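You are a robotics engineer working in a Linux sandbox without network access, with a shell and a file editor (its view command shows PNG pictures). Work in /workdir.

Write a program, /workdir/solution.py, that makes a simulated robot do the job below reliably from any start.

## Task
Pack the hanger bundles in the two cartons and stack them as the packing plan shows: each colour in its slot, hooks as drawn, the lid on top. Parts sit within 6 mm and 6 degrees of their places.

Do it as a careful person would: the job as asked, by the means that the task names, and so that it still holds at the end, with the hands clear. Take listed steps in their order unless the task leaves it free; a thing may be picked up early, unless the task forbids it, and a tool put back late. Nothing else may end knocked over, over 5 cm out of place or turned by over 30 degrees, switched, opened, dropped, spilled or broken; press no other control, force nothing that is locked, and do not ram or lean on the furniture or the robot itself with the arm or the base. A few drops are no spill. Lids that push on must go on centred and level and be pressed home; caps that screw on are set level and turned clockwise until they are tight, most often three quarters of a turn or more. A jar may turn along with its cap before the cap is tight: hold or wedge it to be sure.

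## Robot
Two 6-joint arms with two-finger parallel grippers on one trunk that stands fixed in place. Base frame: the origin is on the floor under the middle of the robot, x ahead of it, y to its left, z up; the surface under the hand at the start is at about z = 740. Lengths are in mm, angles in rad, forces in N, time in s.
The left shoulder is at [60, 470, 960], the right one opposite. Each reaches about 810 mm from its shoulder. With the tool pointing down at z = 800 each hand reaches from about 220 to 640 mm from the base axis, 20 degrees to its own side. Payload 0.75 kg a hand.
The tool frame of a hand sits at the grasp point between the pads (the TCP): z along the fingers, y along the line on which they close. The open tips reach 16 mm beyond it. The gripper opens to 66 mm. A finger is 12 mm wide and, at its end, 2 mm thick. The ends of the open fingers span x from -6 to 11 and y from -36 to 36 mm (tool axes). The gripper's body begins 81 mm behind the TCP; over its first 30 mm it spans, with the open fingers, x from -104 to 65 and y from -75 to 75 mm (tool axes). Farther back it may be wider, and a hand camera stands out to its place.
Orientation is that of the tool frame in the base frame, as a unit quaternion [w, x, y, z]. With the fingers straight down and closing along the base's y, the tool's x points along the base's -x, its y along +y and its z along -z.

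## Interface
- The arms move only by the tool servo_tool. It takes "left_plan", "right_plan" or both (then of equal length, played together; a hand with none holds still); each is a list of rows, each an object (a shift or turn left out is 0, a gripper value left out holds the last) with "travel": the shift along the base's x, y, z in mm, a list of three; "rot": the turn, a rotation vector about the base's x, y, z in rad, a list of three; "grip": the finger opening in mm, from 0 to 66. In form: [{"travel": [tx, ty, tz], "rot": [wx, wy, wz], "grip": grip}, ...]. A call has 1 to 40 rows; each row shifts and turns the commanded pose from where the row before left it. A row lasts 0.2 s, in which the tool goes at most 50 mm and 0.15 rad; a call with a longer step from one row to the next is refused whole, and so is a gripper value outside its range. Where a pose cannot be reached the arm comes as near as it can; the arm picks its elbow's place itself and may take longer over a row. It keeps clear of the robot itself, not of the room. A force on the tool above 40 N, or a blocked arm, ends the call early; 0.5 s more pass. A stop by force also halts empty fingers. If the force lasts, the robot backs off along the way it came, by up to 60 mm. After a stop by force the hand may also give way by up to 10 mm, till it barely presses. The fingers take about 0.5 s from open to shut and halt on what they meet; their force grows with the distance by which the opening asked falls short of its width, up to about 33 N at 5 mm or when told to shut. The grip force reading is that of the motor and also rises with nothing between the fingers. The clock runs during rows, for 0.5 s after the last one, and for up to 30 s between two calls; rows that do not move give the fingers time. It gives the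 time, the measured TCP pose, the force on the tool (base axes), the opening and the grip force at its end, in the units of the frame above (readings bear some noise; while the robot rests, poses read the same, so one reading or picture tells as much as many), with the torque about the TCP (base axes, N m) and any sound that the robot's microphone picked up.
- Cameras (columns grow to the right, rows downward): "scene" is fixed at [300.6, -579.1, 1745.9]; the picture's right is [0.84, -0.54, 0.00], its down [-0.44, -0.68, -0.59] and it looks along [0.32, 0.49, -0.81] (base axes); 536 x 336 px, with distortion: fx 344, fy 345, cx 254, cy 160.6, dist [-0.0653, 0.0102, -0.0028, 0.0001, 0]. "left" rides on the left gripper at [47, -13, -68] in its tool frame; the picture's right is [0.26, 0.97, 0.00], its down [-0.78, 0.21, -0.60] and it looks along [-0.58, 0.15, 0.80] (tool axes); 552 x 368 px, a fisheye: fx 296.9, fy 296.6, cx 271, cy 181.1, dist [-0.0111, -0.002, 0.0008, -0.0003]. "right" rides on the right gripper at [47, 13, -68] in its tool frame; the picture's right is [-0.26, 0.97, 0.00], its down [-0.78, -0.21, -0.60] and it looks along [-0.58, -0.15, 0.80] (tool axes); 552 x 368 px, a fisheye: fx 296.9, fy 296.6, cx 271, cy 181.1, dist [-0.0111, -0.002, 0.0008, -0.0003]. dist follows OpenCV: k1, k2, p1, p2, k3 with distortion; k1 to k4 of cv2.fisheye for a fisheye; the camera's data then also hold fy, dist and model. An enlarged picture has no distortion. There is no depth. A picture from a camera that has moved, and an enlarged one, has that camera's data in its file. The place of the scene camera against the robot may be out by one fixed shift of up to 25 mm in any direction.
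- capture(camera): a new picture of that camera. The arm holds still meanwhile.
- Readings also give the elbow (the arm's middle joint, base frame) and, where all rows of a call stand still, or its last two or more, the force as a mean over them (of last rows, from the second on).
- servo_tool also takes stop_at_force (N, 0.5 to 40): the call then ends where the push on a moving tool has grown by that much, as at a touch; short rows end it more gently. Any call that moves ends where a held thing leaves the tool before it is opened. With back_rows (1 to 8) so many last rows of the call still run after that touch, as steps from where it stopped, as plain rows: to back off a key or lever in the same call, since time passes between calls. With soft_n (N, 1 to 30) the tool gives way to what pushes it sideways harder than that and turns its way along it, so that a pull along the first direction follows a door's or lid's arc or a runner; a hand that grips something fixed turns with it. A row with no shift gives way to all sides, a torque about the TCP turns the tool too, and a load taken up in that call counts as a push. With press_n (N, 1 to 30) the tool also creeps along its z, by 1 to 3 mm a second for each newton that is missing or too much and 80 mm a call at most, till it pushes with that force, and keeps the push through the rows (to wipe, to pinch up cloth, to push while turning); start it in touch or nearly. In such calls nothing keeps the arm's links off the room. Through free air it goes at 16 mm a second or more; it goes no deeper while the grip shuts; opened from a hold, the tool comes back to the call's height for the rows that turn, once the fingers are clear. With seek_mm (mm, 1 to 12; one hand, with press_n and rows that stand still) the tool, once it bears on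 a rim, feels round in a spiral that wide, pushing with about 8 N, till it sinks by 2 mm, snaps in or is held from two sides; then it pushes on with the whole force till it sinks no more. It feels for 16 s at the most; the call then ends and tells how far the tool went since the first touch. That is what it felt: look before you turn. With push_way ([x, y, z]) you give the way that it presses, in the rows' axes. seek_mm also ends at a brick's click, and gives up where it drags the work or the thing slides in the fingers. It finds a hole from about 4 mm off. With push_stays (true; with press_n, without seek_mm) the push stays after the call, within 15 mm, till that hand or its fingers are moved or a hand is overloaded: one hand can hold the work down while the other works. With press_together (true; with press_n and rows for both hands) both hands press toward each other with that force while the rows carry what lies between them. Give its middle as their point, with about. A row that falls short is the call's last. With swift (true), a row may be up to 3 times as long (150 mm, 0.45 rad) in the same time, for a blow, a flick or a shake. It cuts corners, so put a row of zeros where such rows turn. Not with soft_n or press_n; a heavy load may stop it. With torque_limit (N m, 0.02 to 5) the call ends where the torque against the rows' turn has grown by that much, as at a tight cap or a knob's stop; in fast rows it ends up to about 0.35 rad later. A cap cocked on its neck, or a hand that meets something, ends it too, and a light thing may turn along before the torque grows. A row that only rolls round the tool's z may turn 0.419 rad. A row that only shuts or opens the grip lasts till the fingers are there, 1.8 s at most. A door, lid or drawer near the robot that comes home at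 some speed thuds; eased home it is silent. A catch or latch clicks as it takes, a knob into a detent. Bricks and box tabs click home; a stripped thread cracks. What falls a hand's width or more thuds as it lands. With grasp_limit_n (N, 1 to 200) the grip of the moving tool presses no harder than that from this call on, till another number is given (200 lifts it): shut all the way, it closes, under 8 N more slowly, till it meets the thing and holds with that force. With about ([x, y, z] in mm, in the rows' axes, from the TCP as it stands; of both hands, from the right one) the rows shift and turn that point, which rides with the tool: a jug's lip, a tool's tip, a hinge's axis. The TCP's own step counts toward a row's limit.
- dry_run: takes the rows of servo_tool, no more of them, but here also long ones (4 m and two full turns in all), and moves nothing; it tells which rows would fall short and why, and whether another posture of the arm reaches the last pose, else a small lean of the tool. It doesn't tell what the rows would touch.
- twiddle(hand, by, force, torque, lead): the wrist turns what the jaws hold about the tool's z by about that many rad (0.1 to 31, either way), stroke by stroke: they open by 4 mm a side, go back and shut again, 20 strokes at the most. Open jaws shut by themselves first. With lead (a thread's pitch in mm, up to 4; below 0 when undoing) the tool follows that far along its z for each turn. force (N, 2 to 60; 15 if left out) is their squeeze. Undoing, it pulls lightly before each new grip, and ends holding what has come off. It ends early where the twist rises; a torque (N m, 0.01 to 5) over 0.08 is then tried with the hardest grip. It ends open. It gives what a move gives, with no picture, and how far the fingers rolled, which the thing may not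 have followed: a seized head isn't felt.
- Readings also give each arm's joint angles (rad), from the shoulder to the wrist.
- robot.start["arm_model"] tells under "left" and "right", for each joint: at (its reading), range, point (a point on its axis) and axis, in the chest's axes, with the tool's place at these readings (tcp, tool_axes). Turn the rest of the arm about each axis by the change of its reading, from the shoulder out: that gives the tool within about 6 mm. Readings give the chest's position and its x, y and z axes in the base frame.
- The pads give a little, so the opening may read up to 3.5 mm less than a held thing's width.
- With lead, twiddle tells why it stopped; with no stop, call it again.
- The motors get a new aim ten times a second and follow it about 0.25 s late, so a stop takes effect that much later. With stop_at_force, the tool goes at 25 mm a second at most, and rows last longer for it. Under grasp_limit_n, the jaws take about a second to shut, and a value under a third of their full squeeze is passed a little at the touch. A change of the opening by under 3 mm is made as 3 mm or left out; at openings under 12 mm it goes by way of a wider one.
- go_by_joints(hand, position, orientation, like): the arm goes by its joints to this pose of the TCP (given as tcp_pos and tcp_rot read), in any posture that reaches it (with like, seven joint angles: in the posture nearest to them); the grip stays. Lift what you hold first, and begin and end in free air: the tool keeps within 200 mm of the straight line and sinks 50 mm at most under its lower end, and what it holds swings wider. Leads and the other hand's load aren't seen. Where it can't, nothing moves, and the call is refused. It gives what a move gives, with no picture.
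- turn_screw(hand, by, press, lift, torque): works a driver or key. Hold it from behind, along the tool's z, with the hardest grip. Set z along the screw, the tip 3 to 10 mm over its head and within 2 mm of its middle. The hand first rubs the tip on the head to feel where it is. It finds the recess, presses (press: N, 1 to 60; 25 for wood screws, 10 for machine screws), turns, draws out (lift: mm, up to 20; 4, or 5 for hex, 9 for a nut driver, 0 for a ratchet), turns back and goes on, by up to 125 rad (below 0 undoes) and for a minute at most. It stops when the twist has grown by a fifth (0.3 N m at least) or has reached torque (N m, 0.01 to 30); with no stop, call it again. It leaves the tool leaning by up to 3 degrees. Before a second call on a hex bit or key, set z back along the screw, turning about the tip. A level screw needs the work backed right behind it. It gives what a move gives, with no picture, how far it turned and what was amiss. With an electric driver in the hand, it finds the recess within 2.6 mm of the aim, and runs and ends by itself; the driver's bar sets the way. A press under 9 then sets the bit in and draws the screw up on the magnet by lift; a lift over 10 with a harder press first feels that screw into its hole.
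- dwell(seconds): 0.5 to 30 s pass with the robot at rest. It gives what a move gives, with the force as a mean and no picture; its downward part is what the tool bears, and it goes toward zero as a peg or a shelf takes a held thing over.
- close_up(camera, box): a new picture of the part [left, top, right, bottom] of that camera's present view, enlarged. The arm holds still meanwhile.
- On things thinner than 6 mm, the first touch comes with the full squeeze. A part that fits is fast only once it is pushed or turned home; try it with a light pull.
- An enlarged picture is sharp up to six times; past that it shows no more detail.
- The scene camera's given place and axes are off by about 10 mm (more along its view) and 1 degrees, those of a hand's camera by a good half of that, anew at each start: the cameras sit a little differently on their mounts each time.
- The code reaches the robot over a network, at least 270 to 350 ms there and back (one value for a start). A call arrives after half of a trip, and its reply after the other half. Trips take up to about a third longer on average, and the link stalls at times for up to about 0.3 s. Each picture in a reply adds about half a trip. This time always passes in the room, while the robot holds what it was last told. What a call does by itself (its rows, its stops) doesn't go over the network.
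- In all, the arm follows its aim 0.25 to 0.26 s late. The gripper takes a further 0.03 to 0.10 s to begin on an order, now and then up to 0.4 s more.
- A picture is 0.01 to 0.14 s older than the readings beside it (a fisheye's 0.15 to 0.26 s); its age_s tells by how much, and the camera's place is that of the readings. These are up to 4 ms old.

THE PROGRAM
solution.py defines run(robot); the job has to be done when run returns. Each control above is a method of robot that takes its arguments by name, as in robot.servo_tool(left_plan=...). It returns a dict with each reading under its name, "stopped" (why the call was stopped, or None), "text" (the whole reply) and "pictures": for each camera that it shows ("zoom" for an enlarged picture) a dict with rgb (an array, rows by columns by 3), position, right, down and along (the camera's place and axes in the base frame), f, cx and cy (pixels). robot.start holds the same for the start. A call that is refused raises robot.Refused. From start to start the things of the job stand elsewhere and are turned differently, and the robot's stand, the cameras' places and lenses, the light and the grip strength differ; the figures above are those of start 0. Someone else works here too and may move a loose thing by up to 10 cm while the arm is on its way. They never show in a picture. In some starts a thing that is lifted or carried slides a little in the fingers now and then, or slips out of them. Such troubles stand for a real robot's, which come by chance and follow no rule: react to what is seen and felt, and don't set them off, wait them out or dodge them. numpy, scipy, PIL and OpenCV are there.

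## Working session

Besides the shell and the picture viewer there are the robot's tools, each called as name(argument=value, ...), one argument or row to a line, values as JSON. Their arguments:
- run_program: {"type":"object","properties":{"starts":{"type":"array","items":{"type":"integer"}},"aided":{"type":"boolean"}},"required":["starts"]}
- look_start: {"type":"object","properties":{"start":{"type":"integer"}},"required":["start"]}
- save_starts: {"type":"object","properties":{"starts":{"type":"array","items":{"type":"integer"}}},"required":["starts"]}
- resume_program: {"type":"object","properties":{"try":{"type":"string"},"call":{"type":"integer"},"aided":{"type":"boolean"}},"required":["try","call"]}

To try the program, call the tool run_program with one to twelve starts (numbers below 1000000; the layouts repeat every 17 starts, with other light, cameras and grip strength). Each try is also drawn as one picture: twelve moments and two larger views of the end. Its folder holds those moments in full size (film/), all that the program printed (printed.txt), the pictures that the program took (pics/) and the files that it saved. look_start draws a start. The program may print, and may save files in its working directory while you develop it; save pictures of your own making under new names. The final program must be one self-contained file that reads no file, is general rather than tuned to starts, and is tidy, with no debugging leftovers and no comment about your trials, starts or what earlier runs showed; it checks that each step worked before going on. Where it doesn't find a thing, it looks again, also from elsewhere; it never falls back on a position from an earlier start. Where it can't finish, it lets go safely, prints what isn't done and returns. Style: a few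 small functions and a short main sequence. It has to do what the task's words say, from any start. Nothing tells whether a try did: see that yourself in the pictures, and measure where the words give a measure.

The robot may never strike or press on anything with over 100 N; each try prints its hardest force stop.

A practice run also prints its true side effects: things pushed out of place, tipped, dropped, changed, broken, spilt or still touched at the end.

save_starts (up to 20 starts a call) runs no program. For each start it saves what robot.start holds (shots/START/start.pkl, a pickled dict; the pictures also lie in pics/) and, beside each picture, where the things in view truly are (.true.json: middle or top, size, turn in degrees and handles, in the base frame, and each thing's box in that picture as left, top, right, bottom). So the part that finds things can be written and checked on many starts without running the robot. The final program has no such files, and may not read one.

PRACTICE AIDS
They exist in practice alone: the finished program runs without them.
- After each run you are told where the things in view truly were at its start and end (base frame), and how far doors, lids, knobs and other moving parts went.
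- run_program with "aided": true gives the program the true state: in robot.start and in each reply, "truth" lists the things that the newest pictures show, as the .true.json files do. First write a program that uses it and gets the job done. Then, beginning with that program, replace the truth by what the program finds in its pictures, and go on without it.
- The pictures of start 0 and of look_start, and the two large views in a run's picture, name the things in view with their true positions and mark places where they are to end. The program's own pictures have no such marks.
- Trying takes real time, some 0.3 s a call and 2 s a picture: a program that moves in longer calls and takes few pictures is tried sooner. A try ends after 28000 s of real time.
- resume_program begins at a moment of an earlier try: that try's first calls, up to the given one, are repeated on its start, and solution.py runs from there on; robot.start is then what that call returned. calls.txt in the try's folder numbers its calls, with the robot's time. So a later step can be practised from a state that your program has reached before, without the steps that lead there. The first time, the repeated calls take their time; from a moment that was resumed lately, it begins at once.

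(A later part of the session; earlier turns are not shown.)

```bash
cd /workdir && cat src/10_geometry.py src/20_arm.py src/30_shapes.py
```

```text
"""Pack the hanger bundles into two cartons, stack the cartons and put the lid on."""
from collections import Counter, defaultdict
from contextlib import suppress
from itertools import islice

import cv2
import numpy as np
from scipy.sparse.csgraph import dijkstra
from scipy.spatial.transform import Rotation

# ------------------------------------------------------------------ geometry

X, Y, Z, RX, RY, RZ = range(6)
DEG = np.pi / 180
RANDOM = np.random.default_rng(0)


class Trouble(Exception):
    """A step that could not be done."""


def move(axis, value):
    """Shift along or turn about one axis, as 4x4 matrices."""
    value = np.asarray(value, float)
    T = np.zeros(value.shape + (4, 4)) + np.eye(4)
    if axis < RX:
        T[..., axis, 3] = value
    else:
        i, j = (axis + 1) % 3, (axis + 2) % 3
        T[..., i, i] = T[..., j, j] = np.cos(value)
        T[..., j, i], T[..., i, j] = np.sin(value), -np.sin(value)
    return T


def pose(x=0, y=0, z=0, yaw=0):
    return move(X, x) @ move(Y, y) @ move(Z, z) @ move(RZ, yaw)


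def frame(position, axes):
    T = np.eye(4)
    T[:3, :3], T[:3, 3] = Rotation.from_matrix(axes).as_matrix(), position
    return T


def inv(T):
    return np.linalg.inv(T)


def exp(twist):
    """Pose of a shift and a rotation vector."""
    twist = np.asarray(twist, float)
    T = np.zeros(twist.shape[:-1] + (4, 4)) + np.eye(4)
    T[..., :3, :3] = Rotation.from_rotvec(twist[..., 3:]).as_matrix()
    T[..., :3, 3] = twist[..., :3]
    return T


def log(T):
    return np.concatenate([T[..., :3, 3], Rotation.from_matrix(T[..., :3, :3]).as_rotvec()], -1)


def adjoint(T):
    """Carries twists from a frame into its parent."""
    A = np.zeros(T.shape[:-2] + (6, 6))
    A[..., :3, :3] = A[..., 3:, 3:] = T[..., :3, :3]
    A[..., :3, 3:] = np.cross(T[..., :3, 3:], T[..., :3, :3], axis=-2)
    return A


def carried(T, cov):
    """The covariance of a twist, carried from a frame into its parent."""
    return adjoint(T) @ cov @ np.swapaxes(adjoint(T), -1, -2)


def apply(T, points):
    return np.asarray(points) @ np.swapaxes(T[..., :3, :3], -1, -2) + T[..., None, :3, 3]


def norm(v):
    return np.linalg.norm(v, axis=-1)


def wrap(angle):
    return (angle + np.pi) % (2 * np.pi) - np.pi


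def yaw_of(T):
    return np.arctan2(T[..., 1, 0], T[..., 0, 0])


def spread(x, y, z, rx, ry, rz):
    """Covariance of a twist from standard deviations in mm and degrees."""
    return np.diag(np.array([x, y, z, rx * DEG, ry * DEG, rz * DEG]) ** 2)


def between(A, B, step=12):
    """Poses on the straight way from A to B."""
    shift, turn = B[:3, 3] - A[:3, 3], log(inv(A) @ B)[3:]
    share = np.linspace(0, 1, 2 + int(max(norm(shift), 250 * norm(turn)) / step))[:, None]
    T = A @ exp(np.c_[0 * share * shift, share * turn])
    T[:, :3, 3] += share * shift
    return T


def raised(T, height):
    return move(Z, height) @ T


def grid(xs, ys, zs):
    return np.stack(np.meshgrid(xs, ys, zs), -1).reshape(-1, 3)


def box(x, y, z):
    """The matrix that maps the cube from -1 to 1 on the box with these ranges."""
    T = np.diag([*abs(np.diff([x, y, z])[:, 0]) / 2, 1])
    T[:3, 3] = np.mean([x, y, z], 1)
    return T


def half_sizes(boxes):
    return np.linalg.norm(boxes[..., :3, :3], axis=-2)


def grown(boxes, margin):
    return boxes * np.insert(1 + margin / half_sizes(boxes), 3, 1, -1)[..., None, :]


def surface(boxes, step):
    """A grid of points on the faces of boxes."""
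    points = []
    for T in boxes:
        grid = np.stack(np.meshgrid(*[np.linspace(-1, 1, 2 + int(2 * h / step)) for h in half_sizes(T)]), -1)
        points.append(apply(T, grid[abs(grid).max(-1) == 1]))
    return np.vstack(points)


def gaps(points, boxes):
    """How far points lie outside the nearest of the boxes."""
    flat = np.vstack([points.reshape(-1, 3).T, np.ones(points.size // 3)]).astype(np.float32)
    halves = half_sizes(boxes)[..., None].astype(np.float32)
    least = np.full(flat.shape[1], np.inf, np.float32)
    for rows, half in zip(inv(boxes)[:, :3].astype(np.float32) * halves, halves):
        least = np.minimum(least, (abs(rows @ flat) - half).max(0))
    return least.reshape(points.shape[:-1])


# ---------------------------------------------------------------------- arms

LINK_AXES = (X, Y, Z, RX, RY, RZ, RY, X, Z, RY, Z, RZ, RY, RZ, Z)
LINK_DOUBT = np.array([6, 6, 6, *np.full(2, .4 * DEG), *np.full(2, .6 * DEG), .5, .7, .6 * DEG, .7,
                       *np.full(3, 2.5 * DEG), .3])
JOINTS = [5, 6, 9, 11, 12, 13]
LOWEST = np.array([-170, -95, 32, -170, 17, -170]) * DEG
HIGHEST = np.array([170, 66, 160, 170, 120, 170]) * DEG
MASSES = ((1, 6, (40, 0, 204), .79), (2, 9, (0, 0, 105), .32), (3, 9, (0, 0, 252), .41),
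          (4, 12, (0, 0, 47), .115), (5, 14, (-12, 0, -107), .85))  # joint, link, place, kg
SOFTNESS = np.array([0, .2, .09, .5, .4, .5]) * DEG / 1000  # rad per N mm
UPPER_ARM = [box((-35, 75), (-45, 45), (-30, 330))]
FOREARM = [box((-28, 28), (-40, 40), (-30, 320))]
HAND = [box((-30, 30), (-35, 35), (-215, -111)), box((-25, 25), (-75, 75), (-111, -81)),
        box((25, 65), (-25, 25), (-111, -81)), box((38, 58), (-25, 25), (-81, -66)),
        box((-104, -25), (-25, 25), (-135, -83))]
FINGERS = [box((-6, 11), (-22, 22), (-5, 16)), box((-15, 17), (-33, 33), (-30, -5)),
           box((-23, 25), (-44, 44), (-81, -30))]


class Arm:
    """One arm: its calibrated kinematics and moves that make up for sag and friction."""
    jitter = spread(.4, .4, .4, .07, .07, .07)  # of its camera from one move to the next

    def __init__(self, robot, name):
        self.robot, self.name, self.other = robot, name, None
        self.side = 1 if name == 'left' else -1
        self.links = np.array([60, 470 * self.side, 960, 0, 0, 0, 0, 59.55, 300, 0, 300, 0, 0, 0, 199.75])
        self.error = np.zeros(21)  # of the 15 links and of the camera's mount
        self.doubt = np.diag(np.r_[LINK_DOUBT, 6, 5, 6, np.full(3, .4 * DEG)] ** -2.)
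        self.read(robot.start)
        self.aim = self.q - self.sag(self.q)
        self.stated_mount = inv(self.tool()) @ stated_pose(robot.start['pictures'][name])

    def frames(self, q, true=True):
        values = np.zeros(np.shape(q)[:-1] + (15,)) + self.links + self.error[:15] * true
        values[..., JOINTS] += q
        frames = [np.eye(4)]
        for k, axis in enumerate(LINK_AXES):
            frames.append(frames[-1] @ move(axis, values[..., k]))
        return np.stack(frames[1:], -3)

    def tool(self, q=None, true=True):
        return self.frames(self.q if q is None else q, true)[..., -1, :, :]

    def pose(self):
        return self.tool()

    def boxes(self):
        frames = self.frames(self.q)
        return np.vstack([frames[6] @ UPPER_ARM, frames[9] @ FOREARM, frames[14] @ (HAND + FINGERS)])

    def mount(self):
        return self.stated_mount @ exp(self.error[15:])

    def camera(self, q):
        """The camera's pose, and the twists by which each error moves it."""
        frames = self.frames(q)
        camera = frames[..., -1, :, :] @ self.mount()
        twists = np.swapaxes(adjoint(frames), -1, -2)[..., range(15), LINK_AXES, :]
        return camera, np.concatenate([np.swapaxes(twists, -1, -2), adjoint(camera)], -1)

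    def solve(self, T, true=True):
        """Joint angles for tool poses."""
        v = self.links + self.error[:15] * true
        T = inv(pose(*v[:3]) @ move(RX, v[3]) @ move(RY, v[4])) @ T
        wrist = T[..., :3, 3] - v[14] * T[..., :3, 2]
        upper, crank, fore = np.hypot(v[7], v[8]), np.arctan2(v[7], v[8]), v[10]
        bend = np.arccos(np.clip((norm(wrist) ** 2 - upper ** 2 - fore ** 2) / (2 * upper * fore), -1, 1))
        waist = np.arctan2(wrist[..., 1], wrist[..., 0])
        shoulder = (np.arctan2(norm(wrist[..., :2]), wrist[..., 2]) - crank
                    - np.arctan2(fore * np.sin(bend), upper + fore * np.cos(bend)))
        M = move(RY, -shoulder - bend - crank) @ move(RZ, -waist) @ T
        q = np.stack([waist, shoulder, bend + crank, np.arctan2(M[..., 1, 2], M[..., 0, 2]),
                      np.arccos(np.clip(M[..., 2, 2], -1, 1)), np.arctan2(M[..., 2, 1], -M[..., 2, 0])], -1)
        return wrap(q - v[JOINTS])

    def sag(self, q):
        """How far the arm's weight turns each joint."""
        frames, torque = self.frames(q, False), np.zeros(np.shape(q))
        for last, link, place, mass in MASSES:
            centre = apply(frames[..., link, :, :], [place])[..., 0, :]
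            for j, k in enumerate(JOINTS[:last + 1]):
                moment = np.cross(centre - frames[..., k, :3, 3], [0, 0, -9.81 * mass])
                torque[..., j] += (moment * frames[..., k, :3, LINK_AXES[k] - RX]).sum(-1)
        return torque * SOFTNESS

    def read(self, reply):
        turn = Rotation.from_quat(np.roll(reply[self.name + '_tcp_rot'], -1)).as_matrix()
        self.q = self.solve(frame(reply[self.name + '_tcp_pos'], turn), False)
        self.width = reply[self.name + '_width']

    def play(self, rows, **options):
        for i in range(0, len(rows), 40):
            reply = self.robot.servo_tool(**{self.name + '_plan': rows[i:i + 40]}, **options)
            self.read(reply)
            self.other.read(reply)
            if reply['stopped']:
                self.aim = self.q - self.sag(self.q)
                return reply['stopped']

    def follow(self, path, speed=42, grip=None, rest=0):
        """Go through joint waypoints at about that many mm a row."""
        path = self.paced(np.vstack([self.q, path]), speed)
        sag = self.sag(path)
        friction = np.array([.14, .3, .42, .12, .21, .18]) * DEG + np.outer(.58 * abs(sag[:, 1]), np.eye(6)[1])
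        lead, aims = self.aim - path[0] + sag[0], [self.aim]
        for i in range(1, len(path)):
            lead = np.clip(lead + 6 * (path[i] - path[i - 1]), -friction[i], friction[i])
            aims.append(path[i] - sag[i] + lead)
        tools = self.tool(np.array(aims), False)
        rows = []
        for A, B in zip(tools, tools[1:]):
            travel, turn = B[:3, 3] - A[:3, 3], log(B @ inv(A))[3:]
            parts = int(max(norm(travel) / 49.5, norm(turn) / .148)) + 1
            rows += [{'travel': (travel / parts).tolist(), 'rot': (turn / parts).tolist()}] * parts
        if grip is not None:
            rows[0] = dict(rows[0], grip=float(grip))
        stopped = self.play(rows + [{}] * rest)
        if stopped:
            raise Trouble(f'the {self.name} arm was stopped: {stopped}')
        self.aim = aims[-1] + .7 * (self.q - path[-1])

    def paced(self, path, speed):
        """One waypoint a row, slower at the start, at corners, at full stretch and at the end."""
        parts = 2 + int(abs(np.diff(path, axis=0)).max() / .03)
        fine = np.vstack([np.linspace(a, b, parts) for a, b in zip(path, path[1:])])
        tools = self.tool(fine)
        steps = log(inv(tools[:-1]) @ tools[1:])
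        cost = np.maximum(np.maximum(norm(steps[:, :3]), 310 * norm(steps[:, 3:])),
                          220 * abs(np.diff(fine, axis=0)).max(1))
        cost *= np.interp(fine[1:, 2], [.55, 1.1], [2.2, 1])
        ways = np.diff(path, axis=0) / (norm(np.diff(path, axis=0))[:, None] + 1e-9)
        cost[parts - 1::parts] += speed * np.minimum(norm(np.diff(ways, axis=0)), 1)
        way = np.r_[0, np.cumsum(cost + 1e-9)]
        count = int(way[-1] / speed + 1.8) + (way[-1] > 2 * speed)
        pace = np.minimum(np.minimum(np.arange(count), np.arange(count)[::-1]) + .7, 2)
        marks = np.r_[0, np.cumsum(pace)] * way[-1] / pace.sum()
        return np.array([np.interp(marks, way, joint) for joint in fine.T]).T

    def go(self, *tools, speed=25, **options):
        """Go straight from one tool pose to the next."""
        path = self.solve(np.vstack([between(A, B)[1:] for A, B in zip((self.tool(), *tools), tools)]))
        if not within_reach(path, 6 * DEG).all():
            raise Trouble(f'the {self.name} arm cannot reach')
        self.follow(path, speed, **options)

    def settle(self, T, slack, hold=np.eye(4), points=((0, 0, 0),)):
        """Correct until points in a frame on the tool are within that many mm, along its axes, of their places."""
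        for _ in range(5):
            if (abs(apply(inv(T @ hold) @ self.tool() @ hold, points) - points) < slack).all():
                return
            self.go(T)

    def grip(self, width, **options):
        self.play([{'grip': float(width)}], **options)


def within_reach(q, spare=0):
    return ((q > LOWEST - spare) & (q < HIGHEST + spare / 2)).all(-1)


def strain(q):
    """Grows towards the joints' limits."""
    room = np.minimum(q - LOWEST, HIGHEST - q) / (np.array([20, 15, 22, 25, 20, 25]) * DEG)
    return np.where(within_reach(q), 2 * (np.clip(1 - room, 0, 1) ** 2).sum(-1), np.inf)


def stated_pose(picture):
    return frame(picture['position'], np.array([picture['right'], picture['down'], picture['along']]).T)


# -------------------------------------------------------------------- shapes

TABLE, TURNS = 740, (0, np.pi)
ORANGE, WARM, LIGHT, BLUE, PINK, YELLOW, GOLD, WHITE, OWN = range(9)  # picture channels
COLOURS = {'blue': BLUE, 'pink': PINK, 'gold': GOLD, 'white': WHITE}
TINTS = {'blue': (.43, .06, -.2), 'pink': (-.24, .33, -.05), 'gold': (-.41, -.16, .34), 'white': (-.07, -.05, .06),
         'yellow': (-.68, -.31, .65), 'green': (.06, -.72, .32)}  # in the channels BLUE, PINK and YELLOW
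CARTON_HIGH, NESTED, LID_SEAT = 152, 144, 130  # heights over a carton's foot
FLOOR, TOOTH_TIPS, SLOT_PITCH = 13, 66, 24.4
RACK_FLOOR, RACK_TIPS, RACK_PITCH = 4, 52, 29
RACK_SLOTS = pose(0, np.arange(-3, 4) * RACK_PITCH, RACK_FLOOR)
CARD_LEAN = move(RX, -30 * DEG)
FINGER = np.array([  # z, least x, most x, inner y, outer y of a shut finger
    (16, -1.5, 8.35, 0, 2), (-20, -14.4, 15.7, 3.6, 17.6), (-34, -21, 23, 3.6, 24),
    (-50, -23, 25, 3.6, 29), (-81, -22, 22, 3.6, 29)])


def edge(a, b, inward, channel, bloom=.35, step=6, trim=3, radius=0):
    """Points on a straight edge: place, direction, the side that is higher in a channel, bloom in px, radius."""
    a, b = np.array(a, float), np.array(b, float)
    along = (b - a) / norm(b - a)
    points = np.linspace(a + trim * along, b - trim * along, max(2, int(norm(b - a) / step)))
    return np.c_[points, np.tile([*along, *inward, channel, bloom, radius], (len(points), 1))]


def outline(half, wide, z, inward, channel, *style):
    """The four edges of a level rectangle; inward gives (towards the middle, up)."""
    edges = []
    for s in (-1, 1):
        edges.append(edge((-half, s * wide, z), (half, s * wide, z), (0, -s * inward[0], inward[1]), channel, *style))
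        edges.append(edge((s * half, -wide, z), (s * half, wide, z), (-s * inward[0], 0, inward[1]), channel, *style))
    return edges


def pointing(x, y, z, heading, tilt=0, roll=0):
    """A tool pose that points down, tilted towards a heading; angles in degrees."""
    return pose(x, y, z, heading * DEG) @ move(RY, -tilt * DEG) @ move(RX, roll * DEG) @ np.diag([-1, 1, -1, 1])


def pinch(x, y, z, heading, tilt, depth, roll=0):
    """The tool pose at which the fingertips are that deep beyond a point."""
    return pointing(x, y, z, heading, tilt, roll) @ pose(-3.4, 0, depth - 16)


class Shape:
    """Edges to look for in pictures, boxes that hide them, and a hull to keep clear of."""

    def __init__(self, edges, boxes=(), hull=(), colours=-1, trust=.62):
        self.trust = trust  # the share of the edges that a view must show
        self.edges, self.boxes, self.hull = np.vstack(edges), np.reshape(boxes, (-1, 4, 4)), np.reshape(hull, (-1, 4, 4))
        self.colours = np.broadcast_to(colours, len(self.boxes))

    def placed(self, T, colour=LIGHT):
        """The shape in a parent frame, with its own colour known."""
        edges = self.edges.copy()
        edges[:, :9] = (edges[:, :9].reshape(-1, 3) @ T[:3, :3].T).reshape(-1, 9)
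        edges[:, :3] += T[:3, 3]
        edges[edges[:, 9] == OWN, 9] = colour
        return Shape([edges], T @ self.boxes, T @ self.hull, np.where(self.colours == OWN, colour, self.colours))

    def held_by(self, grasps, thick, openings, back, feet, give):
        """Add (tool pose, effort) pairs, the width when held, the openings on the way in, at the end of it and
        to let go, the run-up, the points that must go in first, and how it gives in the grip (tool axes)."""
        self.grasps, self.effort = (np.array(column) for column in zip(*grasps))
        self.squared, self.thick, self.back, self.give = self.grasps, thick, move(Z, -back), give
        self.wide, self.snug, self.loose = openings
        self.points, self.feet = surface(self.hull, 26), grid(*[(-half, half) for half in feet], 0)
        return self


def joined(shapes):
    return Shape([s.edges for s in shapes], np.vstack([s.boxes for s in shapes]), (), np.hstack([s.colours for s in shapes]))


def carton_shape():
    a, b, h, wall = 137.5, 90.65, CARTON_HIGH, 2.8
    edges = outline(a, b, h, (1, 0), ORANGE, .9) + outline(a - wall, b - wall, h, (-1, 0), ORANGE, .8)
    edges += outline(a, b, 7.5, (0, 1), WARM)
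    edges += [edge((s * a, t * b, 7.5), (s * a, t * b, h), (-s, -t, 0), WARM, step=10) for s in (-1, 1) for t in (-1, 1)]
    boxes = [box((-a, a), (s * b, s * (b - wall)), (7.5, h)) for s in (-1, 1)]
    boxes += [box((s * a, s * (a - wall)), (-b, b), (7.5, h)) for s in (-1, 1)]
    grasps = [(pose(yaw=side * np.pi / 2) @ pinch(along, out - 1, h, heading, tilt, 32), (tilt / 35) ** 2 + abs(along) / 35)
              for side, (half, out) in enumerate([(a, b), (b, a)] * 2) for along in (0, half - 48, 48 - half)
              for heading in (0, 180) for tilt in (0, 18, 32, 45, 55)]
    shape = Shape(edges, boxes + [box((-a, a), (-b, b), (7.5, FLOOR))], box((-139, 139), (-92, 92), (0, h)), WARM)
    return shape.held_by(grasps, 4.3, (30, 30, 26), 65, (a, b), spread(2, .8, 2.5, 2, 2.5, .8))


def lid_shape():
    a, b, h = 145, 98, 25.3
    boxes = [box((-a, a), (-b, b), (0, h)), box((-50, 50), (-7, 7), (h, 50))]
    rolls = (0, 10, -10, 18, -18, 25, -25)
    grasps = [(pinch(0, 0, 50, heading, tilt, 16, roll), (tilt / 40) ** 2 + (roll / 12) ** 2)
              for heading in (0, 180) for tilt in (0, 20, 35, 47) for roll in rolls]
    edges = outline(a, b, h, (1, 0), ORANGE, .1, 4)
    shadow = box((-a, a), (-b, b), (-30, 0))
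    shape = Shape(edges, boxes + [shadow], boxes).held_by(grasps, 14, (36, 36, 33), 50, (a, b), spread(2, 1, 2.5, 7, 2.5, 1))
    shape.squared = shape.grasps[::len(rolls)].repeat(len(rolls), 0)  # the handle may square up with the pads
    return shape


def bundle_shape():
    half = [(0, 74), (12, 65.7), (119, 26.8), (124.6, 19), (123.5, 10.5), (116, 5.5), (0, 5.5)]
    hook = [(19 * np.cos(a), 105.5 + 19 * np.sin(a)) for a in np.linspace(-15, 195, 8) * DEG]
    edges, boxes = [], []
    for line in (half, np.multiply(half, (-1, 1)), [(0, 74), (0, 84.5)], hook):
        for (x0, z0), (x1, z1) in zip(line, line[1:]):
            T, length = pose(x0, 0, z0) @ move(RY, np.arctan2(z0 - z1, x1 - x0)), np.hypot(x1 - x0, z1 - z0)
            wires = [edge((0, 6.8 * s, 1.8 * t), (length, 6.8 * s, 1.8 * t), (0, -s, -t), OWN, 0, 6, 2, 1.1)
                     for s in (-1, 1) for t in (-1, 1)]
            edges.append(Shape(wires).placed(T, OWN).edges)
            boxes.append(T @ box((-.5, length + .5), (-7.9, 7.9), (-2.9, 2.9)))
    for x, z, radius, way in ((0, 105.5, 21.7, 1), (0, 105.5, 21.7, -1), (116, 15.5, 11.8, -1), (-116, 15.5, 11.8, 1)):
        edges.append(edge((x, -8, z), (x, 8, z), (way, 0, 0), OWN, 0, 3, 1.2, radius))
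    hull = [box((-130, 130), (-8.5, 8.5), (0, 66)), box((-26, 26), (-8.5, 8.5), (66, 127))]
    grasps = [(pinch(0, 0, 105, heading, tilt, 2), (tilt / 35) ** 2 + (tilt / 48) ** 8)
              for heading in (0, 180) for tilt in (0, 10, 20, 28, 35, 41, 46, 51)]
    return Shape(edges, boxes, hull, OWN, .35).held_by(grasps, 14.5, (27, 20, 22), 60, (78, 0), spread(2.5, .5, 3.5, 3, 5, 1.5))


def rack_shape():
    teeth = [box((x - 6, x + 6), (y - 2, y + 2), (0, RACK_TIPS)) for x in (-78, 78) for y in (np.arange(8) - 3.5) * RACK_PITCH]
    return Shape([np.zeros((0, 12))], teeth, box((-92, 92), (-112, 112), (0, RACK_TIPS)), trust=.33)


def card_shape():
    def rectangle(left, right, low, high, s):
        return [edge((x, 0, low), (x, 0, high), (t * s, 0, 0), WHITE, 0, 9) for x, t in ((left, 1), (right, -1))] + [
            edge((left, 0, z), (right, 0, z), (0, 0, t * s), WHITE, 0, 9) for z, t in ((low, 1), (high, -1))]

    edges = rectangle(-211, 211, 0, 303, 1) + rectangle(-202, -62.5, 10, 249, -1) + rectangle(-53.5, 86, 10, 249, -1)
    edges += rectangle(103, 196, 32, 98, -1) + rectangle(103, 196, 110, 176, -1)
    sheet = Shape(edges, box((-211, 211), (0, 2), (0, 303)), box((-215, 215), (-2, 110), (0, 305)))
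    return sheet.placed(CARD_LEAN)


def fingers_shape(width):
    edges = []
    for s in (-1, 1):
        (z0, lo0, hi0, in0, out0), (z1, lo1, hi1, in1, out1) = FINGER[:2] + np.array([0, 0, 0, 1, 1]) * width / 2
        edges.append(edge((hi0, s * out0, z0), (hi1, s * out1, z1), (1, s, 0), LIGHT, 0, 2))
        edges.append(edge((lo0, s * in0, z0), (lo1, s * in1, z1), (-1, -s, 0), LIGHT, 0, 2))
        edges.append(edge((lo0, s * in0, z0), (hi0, s * in0, z0), (0, -s, 1), LIGHT, 0, 1, 1.5))
    return Shape(edges)


def finger_corners(width, s):
    return np.array([[(x, s * (y + width / 2), z) for x in (lo, hi) for y in (inner, outer)]
                     for z, lo, hi, inner, outer in FINGER])


CARTON, LID, BUNDLE, RACK, CARD = carton_shape(), lid_shape(), bundle_shape(), rack_shape(), card_shape()
```

```bash
cd /workdir && cat src/40_vision.py src/50_survey.py src/55_finding.py
```

```text
# -------------------------------------------------------------------- vision

class View:
    """One picture, with the eye that took it."""

    def __init__(self, picture, eye):
        self.picture, self.eye, self.q = picture, eye, eye.q
        self.rgb = cv2.GaussianBlur(picture['rgb'].astype(np.float32), (0, 0), .7)
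        self.rgb /= np.percentile(self.rgb[..., 0], 90)
        r, g, b = np.moveaxis(self.rgb, 2, 0)
        self.channels = np.dstack([r - .6 * b, (r - b) / (r + b + .1), self.rgb.max(2), (b - r) / (r + b + .1),
                                   (r + b - 2 * g) / (r + g + .1), (g - b) / (g + b + .1), 2 * g - r - b, self.rgb.min(2)])
        self.covered = np.zeros(r.shape, np.uint8)
        self.covered[:3] = self.covered[-3:] = self.covered[:, :3] = self.covered[:, -3:] = 1

    def cover_fingers(self):
        for s in (-1, 1):
            corners = apply(inv(self.eye.mount()), finger_corners(self.eye.width, s))
            for a, b in zip(corners, corners[1:]):
                pixels = self.project(np.linspace(a, b, 4).reshape(-1, 3))
                cv2.fillConvexPoly(self.covered, cv2.convexHull(pixels.round().astype(np.int32)), 1)
        self.covered = cv2.dilate(self.covered, np.ones((5, 5)))

    def pose(self):
        return self.eye.camera(self.q)[0]

    def project(self, points):
        """Pixels of points in the camera's frame."""
        c, k = self.picture, self.picture.get('dist')
        x, y, z = np.moveaxis(points, -1, 0)
        if c.get('model') == 'fisheye':
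            r = np.hypot(x, y) + 1e-9
            t = np.arctan2(r, z)
            scale = t * np.polyval([*k[::-1], 1], np.minimum(t * t, 3)) / r
            x, y = x * scale, y * scale
        else:
            x, y = np.clip([x, y] / np.maximum(z, 1), -1.5, 1.5)
            if k is not None:
                rr = x * x + y * y
                scale = 1 + rr * (k[0] + rr * (k[1] + rr * k[4]))
                x, y = (x * scale + 2 * k[2] * x * y + k[3] * (rr + 2 * x * x),
                        y * scale + 2 * k[3] * x * y + k[2] * (rr + 2 * y * y))
        return np.stack([c['f'] * x + c['cx'], c.get('fy', c['f']) * y + c['cy']], -1)

    def at(self, image, pixels):
        """Nearest values of an image."""
        u = np.clip(pixels + .5, 0, np.array(self.covered.shape[::-1]) - 1).astype(int)
        return image[u[..., 1], u[..., 0]]

    def covers(self, points):
        """Which points of the camera's frame are outside the picture or behind the fingers."""
        return (points[:, 2] < 10) | (self.at(self.covered, self.project(points)) > 0)

    def tints(self, points):
        """The names of the colours at those points of the camera's frame that the picture shows."""
        values = self.at(self.channels, self.project(points[~self.covers(points)]))[:, None, BLUE:GOLD]
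        return np.array(list(TINTS))[norm(values - list(TINTS.values())).argmin(1)]


def hits(points, boxes):
    """How far before each point of the camera's frame its line of sight enters each box; nan if it doesn't."""
    back, inner = inv(boxes).astype(np.float32), (1 - .3 / half_sizes(boxes))[..., None].astype(np.float32)
    rays = back[:, :3, :3] @ points.T.astype(np.float32) + 1e-12
    near, far = ((s * inner - back[:, :3, 3:]) / rays for s in (-1, 1))
    enter, leave = np.minimum(near, far).max(1), np.maximum(near, far).min(1)
    return np.where((enter < leave) & (leave > 0), (1 - enter) * norm(points), np.nan)


def trace(view, edges, T):
    """Pixels of edge points, their normals, and how far a twist of T moves them along these."""
    points = apply(T, edges[:, :3])
    pixels = view.project(points)
    slope = (view.project(points[:, None] + .01 * T[:3, :3].T) - pixels[:, None]) / .01
    normals = np.einsum('ni,nij->nj', edges[:, 3:6], slope) @ [[0, 1], [-1, 0]]
    normals /= norm(normals)[:, None] + 1e-9
    push = np.einsum('nij,nj->ni', slope, normals)
    side = np.where((push * edges[:, 6:9]).sum(1) < 0, -1, 1)[:, None]
    normals, push = normals * side, push * side
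    return pixels - normals * edges[:, 10:11], normals, np.c_[push, np.cross(edges[:, :3], push)]


def nearest_steps(view, edges, pixels, normals, reach):
    """How far along each normal the picture steps up; nan where it doesn't."""
    s = np.arange(-reach - 1, reach + 1.1, .5)
    line = (pixels[:, None] + s[:, None] * normals[:, None]).astype(np.float32)
    each = np.arange(len(edges))
    values = cv2.remap(view.channels, line, None, cv2.INTER_LINEAR)[each, :, edges[:, 9].astype(int)]
    rise = values[:, 2:] - values[:, :-2]
    a, b, c = rise[:, :-2], rise[:, 1:-1], rise[:, 2:]
    worth = ((b >= a) & (b > c) & (b > .02)) * np.minimum(b, .12) * np.exp(-(s[2:-2] / reach) ** 2)
    best = each, worth.argmax(1)
    found = s[2:-2][best[1]] + .25 * (a - c)[best] / ((a - 2 * b + c)[best] - 1e-9)
    return np.where(worth[best] > 0, found, np.nan)


class Fit:
    """A shape laid on the edges of a view: its pose in the camera's frame and how well it is known."""

    def __init__(self, view, shape, guess, cov, screens=()):
        self.view, self.shape, self.guess, self.screens = view, shape, guess, np.reshape(screens, (-1, 4, 4))
        self.pose, self.prior, self.count, self.share = guess, np.linalg.inv(cov), 0, 0
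        self.look()
        if len(self.edges) < 16:
            return
        moves = trace(view, self.edges, guess)[2]
        doubt = np.sqrt(np.percentile(np.einsum('ni,ij,nj->n', moves, cov, moves), 75))
        starts = self.likely_twists(cov, doubt) if doubt > 2.5 else [np.zeros(6)]
        tries = [self.refine(twist, (7, 5, 3)) for twist in starts]
        twist = max(tries, key=lambda t: t[1].sum() - t[0] @ self.prior @ t[0] / 2)[0]
        self.pose = guess @ exp(twist)
        self.look()
        if len(self.edges) >= 16:
            twist, met, self.weight, self.pull = self.refine(twist, (3, 2, 2))
            ways = [met[abs(self.edges[:, 3:6]).argmax(1) == axis] for axis in (X, Y)]
            self.pose, self.count = guess @ exp(twist), met.sum()
            self.share = min([met.mean()] + [way.mean() + .15 for way in ways if len(way) >= 12])

    def look(self):
        """Keep the edge points that can be seen."""
        edges = self.shape.edges.copy()
        sides = np.cross(edges[:, :3] - inv(self.pose)[:3, 3], edges[:, 3:6])
        sides *= (np.sign((sides * edges[:, 6:9]).sum(1)) / norm(sides))[:, None]
        edges[:, :3] -= sides * edges[:, 11:]
        self.edges = edges[self.shows(edges[:, :3] - 1.3 * sides * (edges[:, 11:] > 0), edges[:, 9])]

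    def shows(self, points, colours):
        """Which points are in plain view, with nothing of that colour behind them."""
        points = apply(self.pose, points)
        seen = ~self.view.covers(points)
        before = hits(points[seen], np.vstack([self.pose @ self.shape.boxes, self.screens]))
        alike = np.r_[self.shape.colours, [WARM] * len(self.screens)][:, None] == colours[seen]
        seen[seen] = ~((before > 2) | alike & (before < np.inf)).any(0)
        return seen

    def likely_twists(self, cov, doubt):
        view, edges = self.view, self.edges[::1 + len(self.edges) // 90]
        normals, each = trace(view, edges, self.guess)[1], np.arange(len(edges))
        soft = cv2.GaussianBlur(view.channels, (0, 0), np.clip(doubt / 8, 1, 2.5))
        rises = np.stack([cv2.Sobel(soft, -1, 1, 0), cv2.Sobel(soft, -1, 0, 1)], -1) / 8
        twists, kept = np.zeros((1, 6)), []
        for scale, count in ((1.3, 1500), (.3, 800), (.12, 500)):
            twists = twists[np.arange(count) % len(twists)] + RANDOM.multivariate_normal(np.zeros(6), cov * scale ** 2, count)
            pixels = view.project(apply(self.guess @ exp(twists), edges[:, :3]))
            rise = (view.at(rises, pixels)[:, each, edges[:, 9].astype(int)] * normals).sum(-1)
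            order = np.argsort(-np.clip(rise, -.01, .025).sum(1))[:40]
            twists, pixels = twists[order], pixels[order]
        for i in range(len(twists)):
            if all(abs(((pixels[i] - pixels[j]) * normals).sum(1)).mean() > 2.5 for j in kept):
                kept.append(i)
        return twists[kept[:4]]

    def refine(self, twist, reaches):
        for reach in reaches:
            pixels, normals, moves = trace(self.view, self.edges, self.guess @ exp(twist))
            gaps = np.nan_to_num(nearest_steps(self.view, self.edges, pixels, normals, reach), nan=99)
            for _ in range(3):
                weights = (1 + (gaps / (.35 * reach)) ** 2) ** -2 / (.6 * reach) ** 2
                weight = moves.T @ (moves * weights[:, None])
                change = np.linalg.solve(weight + self.prior, moves.T @ (weights * gaps) - self.prior @ twist)
                twist, gaps = twist + change, gaps - moves @ change
        return twist, abs(gaps) < .9, weight, self.prior @ twist


# ------------------------------------------------- calibration and placement

class SceneCamera:
    name, q, jitter = 'scene', np.zeros(6), spread(.4, .4, 2.5, .01, .01, .03)

    def __init__(self, picture):
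        self.stated, self.error = stated_pose(picture), np.zeros(6)
        self.doubt = np.linalg.inv(spread(18, 18, 22, 1.2, 1.2, 1.2))

    def camera(self, q):
        T = np.broadcast_to(self.stated @ exp(self.error), np.shape(q)[:-1] + (4, 4))
        return T, adjoint(T)


class Place:
    """Where a thing stands between two disturbances."""

    def __init__(self, T, cov):
        self.first, self.doubt, self.error = T, np.linalg.inv(cov), np.zeros(6)

    def pose(self):
        return self.first @ exp(self.error)

    def again(self, cov):
        """A new place about here, as high and as level as this one was first taken to be."""
        return Place(self.first @ exp(self.error * [1, 1, 0, 0, 0, 1]), cov)


class Survey:
    """Finds the errors of arms and cameras and the places of things from all sightings together."""

    def __init__(self, eyes):
        self.sightings = {eye: [] for eye in eyes}
        self.solve()

    def expect(self, view, place):
        """Pose of a place in a view's frame, and its covariance."""
        camera, twists = view.eye.camera(view.q)
        T = place.pose()
        moves, span = -adjoint(inv(T)) @ twists, self.spans[view.eye]
        if place in self.spans:
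            moves, span = np.c_[moves, np.eye(6)], np.r_[span, self.spans[place]]
        cov = moves @ self.cov[np.ix_(span, span)] @ moves.T
        cov += carried(inv(T) @ camera, view.eye.jitter) + (0 if place in self.spans else inv(place.doubt))
        return inv(camera) @ T, cov

    def add(self, fit, place):
        """Note a sighting of a place, or (with None) of the eye's own fingers."""
        jitter = carried(inv(fit.pose), fit.view.eye.jitter) * (.2 if place is None else 1)
        scale = min(1, 150 / fit.count)
        blur = scale * inv(np.eye(6) + scale * fit.weight @ jitter)
        self.sightings[fit.view.eye].append((fit.view.q, place, inv(fit.pose), blur @ fit.weight, blur @ fit.pull))
        self.solve()

    def vagueness(self, place, points):
        """The largest standard deviation of points at a place, given the calibration."""
        span = self.spans.get(place)
        covs = carried(pose(*-points.T), inv(place.doubt if span is None else self.weight[np.ix_(span, span)]))
        return np.linalg.eigvalsh(covs[:, :3, :3]).max() ** .5

    def forget(self, place):
        for sightings in self.sightings.values():
            sightings[:] = [sighting for sighting in sightings if sighting[1] is not place]

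    def solve(self):
        places = (sighting[1] for sightings in self.sightings.values() for sighting in sightings if sighting[1])
        unknowns = list(dict.fromkeys([*self.sightings, *places]))
        ends = np.cumsum([len(unknown.error) for unknown in unknowns])
        self.spans = {unknown: np.arange(end - len(unknown.error), end) for unknown, end in zip(unknowns, ends)}
        for _ in range(2):
            H, g = np.zeros((ends[-1], ends[-1])), np.zeros(ends[-1])
            for unknown, span in self.spans.items():
                H[np.ix_(span, span)], g[span] = unknown.doubt, unknown.doubt @ unknown.error
            for eye in self.sightings:
                if self.sightings[eye]:
                    self.gather(eye, H, g)
            self.weight, self.cov = H, inv(H)
            for unknown, span in self.spans.items():
                unknown.error = unknown.error - self.cov[span] @ g

    def gather(self, eye, H, g):
        q, places, back, weights, pulls = zip(*self.sightings[eye])
        cameras, twists = eye.camera(np.array(q))
        T = np.array([place.pose() if place else camera @ inv(eye.mount()) for place, camera in zip(places, cameras)])
        misses, slopes = log(np.array(back) @ inv(cameras) @ T), -adjoint(inv(T)) @ twists
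        for place, miss, moves, weight, pull in zip(places, misses, slopes, weights, pulls):
            if place:
                moves, span = np.c_[moves, np.eye(6)], np.r_[self.spans[eye], self.spans[place]]
            else:
                moves, span = moves[:, 15:], self.spans[eye][15:]
            trust = 1 / (1 + miss @ weight @ miss / 30)
            H[np.ix_(span, span)] += trust * moves.T @ weight @ moves
            g[span] += trust * moves.T @ (weight @ miss - pull)


def sight_fingers(survey, view):
    """Find where the camera sits on its hand."""
    arm, span = view.eye, survey.spans[view.eye][15:]
    cov = carried(arm.mount(), survey.cov[np.ix_(span, span)] + .2 * arm.jitter)
    fit = Fit(view, fingers_shape(arm.width), inv(arm.mount()), cov)
    if fit.share > .6:
        survey.add(fit, None)


# ------------------------------------------------------------------- finding

CELL, BORDER = 5, 56
GROUND = np.moveaxis(np.mgrid[-30:1330:CELL, -930:930:CELL], 0, -1)
YAWS = np.arange(36) * np.pi / 36
CREST = np.array([(s * x, 0, z) for s in (-1, 1) for x, z in [(8, 125), (17, 118), *((x, 73 - .364 * x) for x in range(30, 125, 13))]])


class Search:
    """Tries shapes at every yaw and place on the table in one view."""

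    def __init__(self, view):
        self.view, self.layers = view, {}
        self.picture = cv2.GaussianBlur(view.channels, (0, 0), .8)
        self.picture[view.covered > 0] = np.nan

    def shifted(self, cell, channel):
        """What the view shows at that many cells from each place."""
        x, y, level = cell
        if level not in self.layers:
            points = np.dstack([GROUND, np.full(GROUND.shape[:2], TABLE + level * CELL)])
            pixels = self.view.project(apply(inv(self.view.pose()), points))
            self.layers[level] = np.moveaxis(self.view.at(self.picture, pixels), 2, 0).copy()
        return self.layers[level][channel, BORDER + x:x - BORDER, BORDER + y:y - BORDER]

    def scores(self, pairs, channels, full, yaws=YAWS):
        """How much higher the view is at the first point of each pair than at the second."""
        cells = np.round(apply(pose(yaw=yaws)[:, None], pairs) / CELL).astype(int)
        return np.array([sum(np.nan_to_num(np.clip(self.shifted(a, c) - self.shifted(b, c), -full, full), copy=False)
                             for (a, b), c in zip(turned, channels)) for turned in cells]) / (full * len(pairs))

    def places(self, shape, height):
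        """The likeliest poses of a carton, the lid or the card that high over the table."""
        edges, yaws = shape.placed(pose(z=height)).edges[::len(shape.edges) // 80], YAWS - np.pi * (shape is CARD)
        ways = edges[:, 6:9] / norm(edges[:, 6:9])[:, None]
        pairs = edges[:, None, :3] + [[4], [-7]] * ways[:, None]
        return (raised(T, height) for T in peaks(self.scores(pairs, edges[:, 9].astype(int), .15, yaws), yaws, .15))

    def racks(self):
        """The likeliest poses of a row of seven bundles."""
        pairs = [(p, p + (0, aside, 0)) for p in CREST for aside in (-20, 20)]
        pairs += [((s * 118, 0, 24), (s * x, 0, 11)) for s in (-1, 1) for x in (140, 145, 150, 155)]
        pairs = np.add(pairs, (0, 0, RACK_FLOOR))
        single = np.max([self.scores(pairs, [c] * len(pairs), .25) for c in COLOURS.values()], 0)
        slots = np.round(apply(pose(yaw=YAWS), RACK_SLOTS[:, :3, 3])[..., :2] / CELL).astype(int)
        rows = [sum(np.roll(layer, -cell, (0, 1)) for cell in cells) / 7 for layer, cells in zip(single, slots)]
        return peaks(np.array(rows), YAWS, .4)


def peaks(scores, yaws, least):
    """The best poses that lie well apart."""
    for _ in range(8):
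        k, i, j = np.unravel_index(scores.argmax(), scores.shape)
        if scores[k, i, j] < least:
            return
        yield pose(*GROUND[BORDER + i, BORDER + j], TABLE, yaws[k])
        scores[np.arange(k - 3, k + 4) % len(yaws), max(i - 4, 0):i + 5, max(j - 4, 0):j + 5] = -1
```

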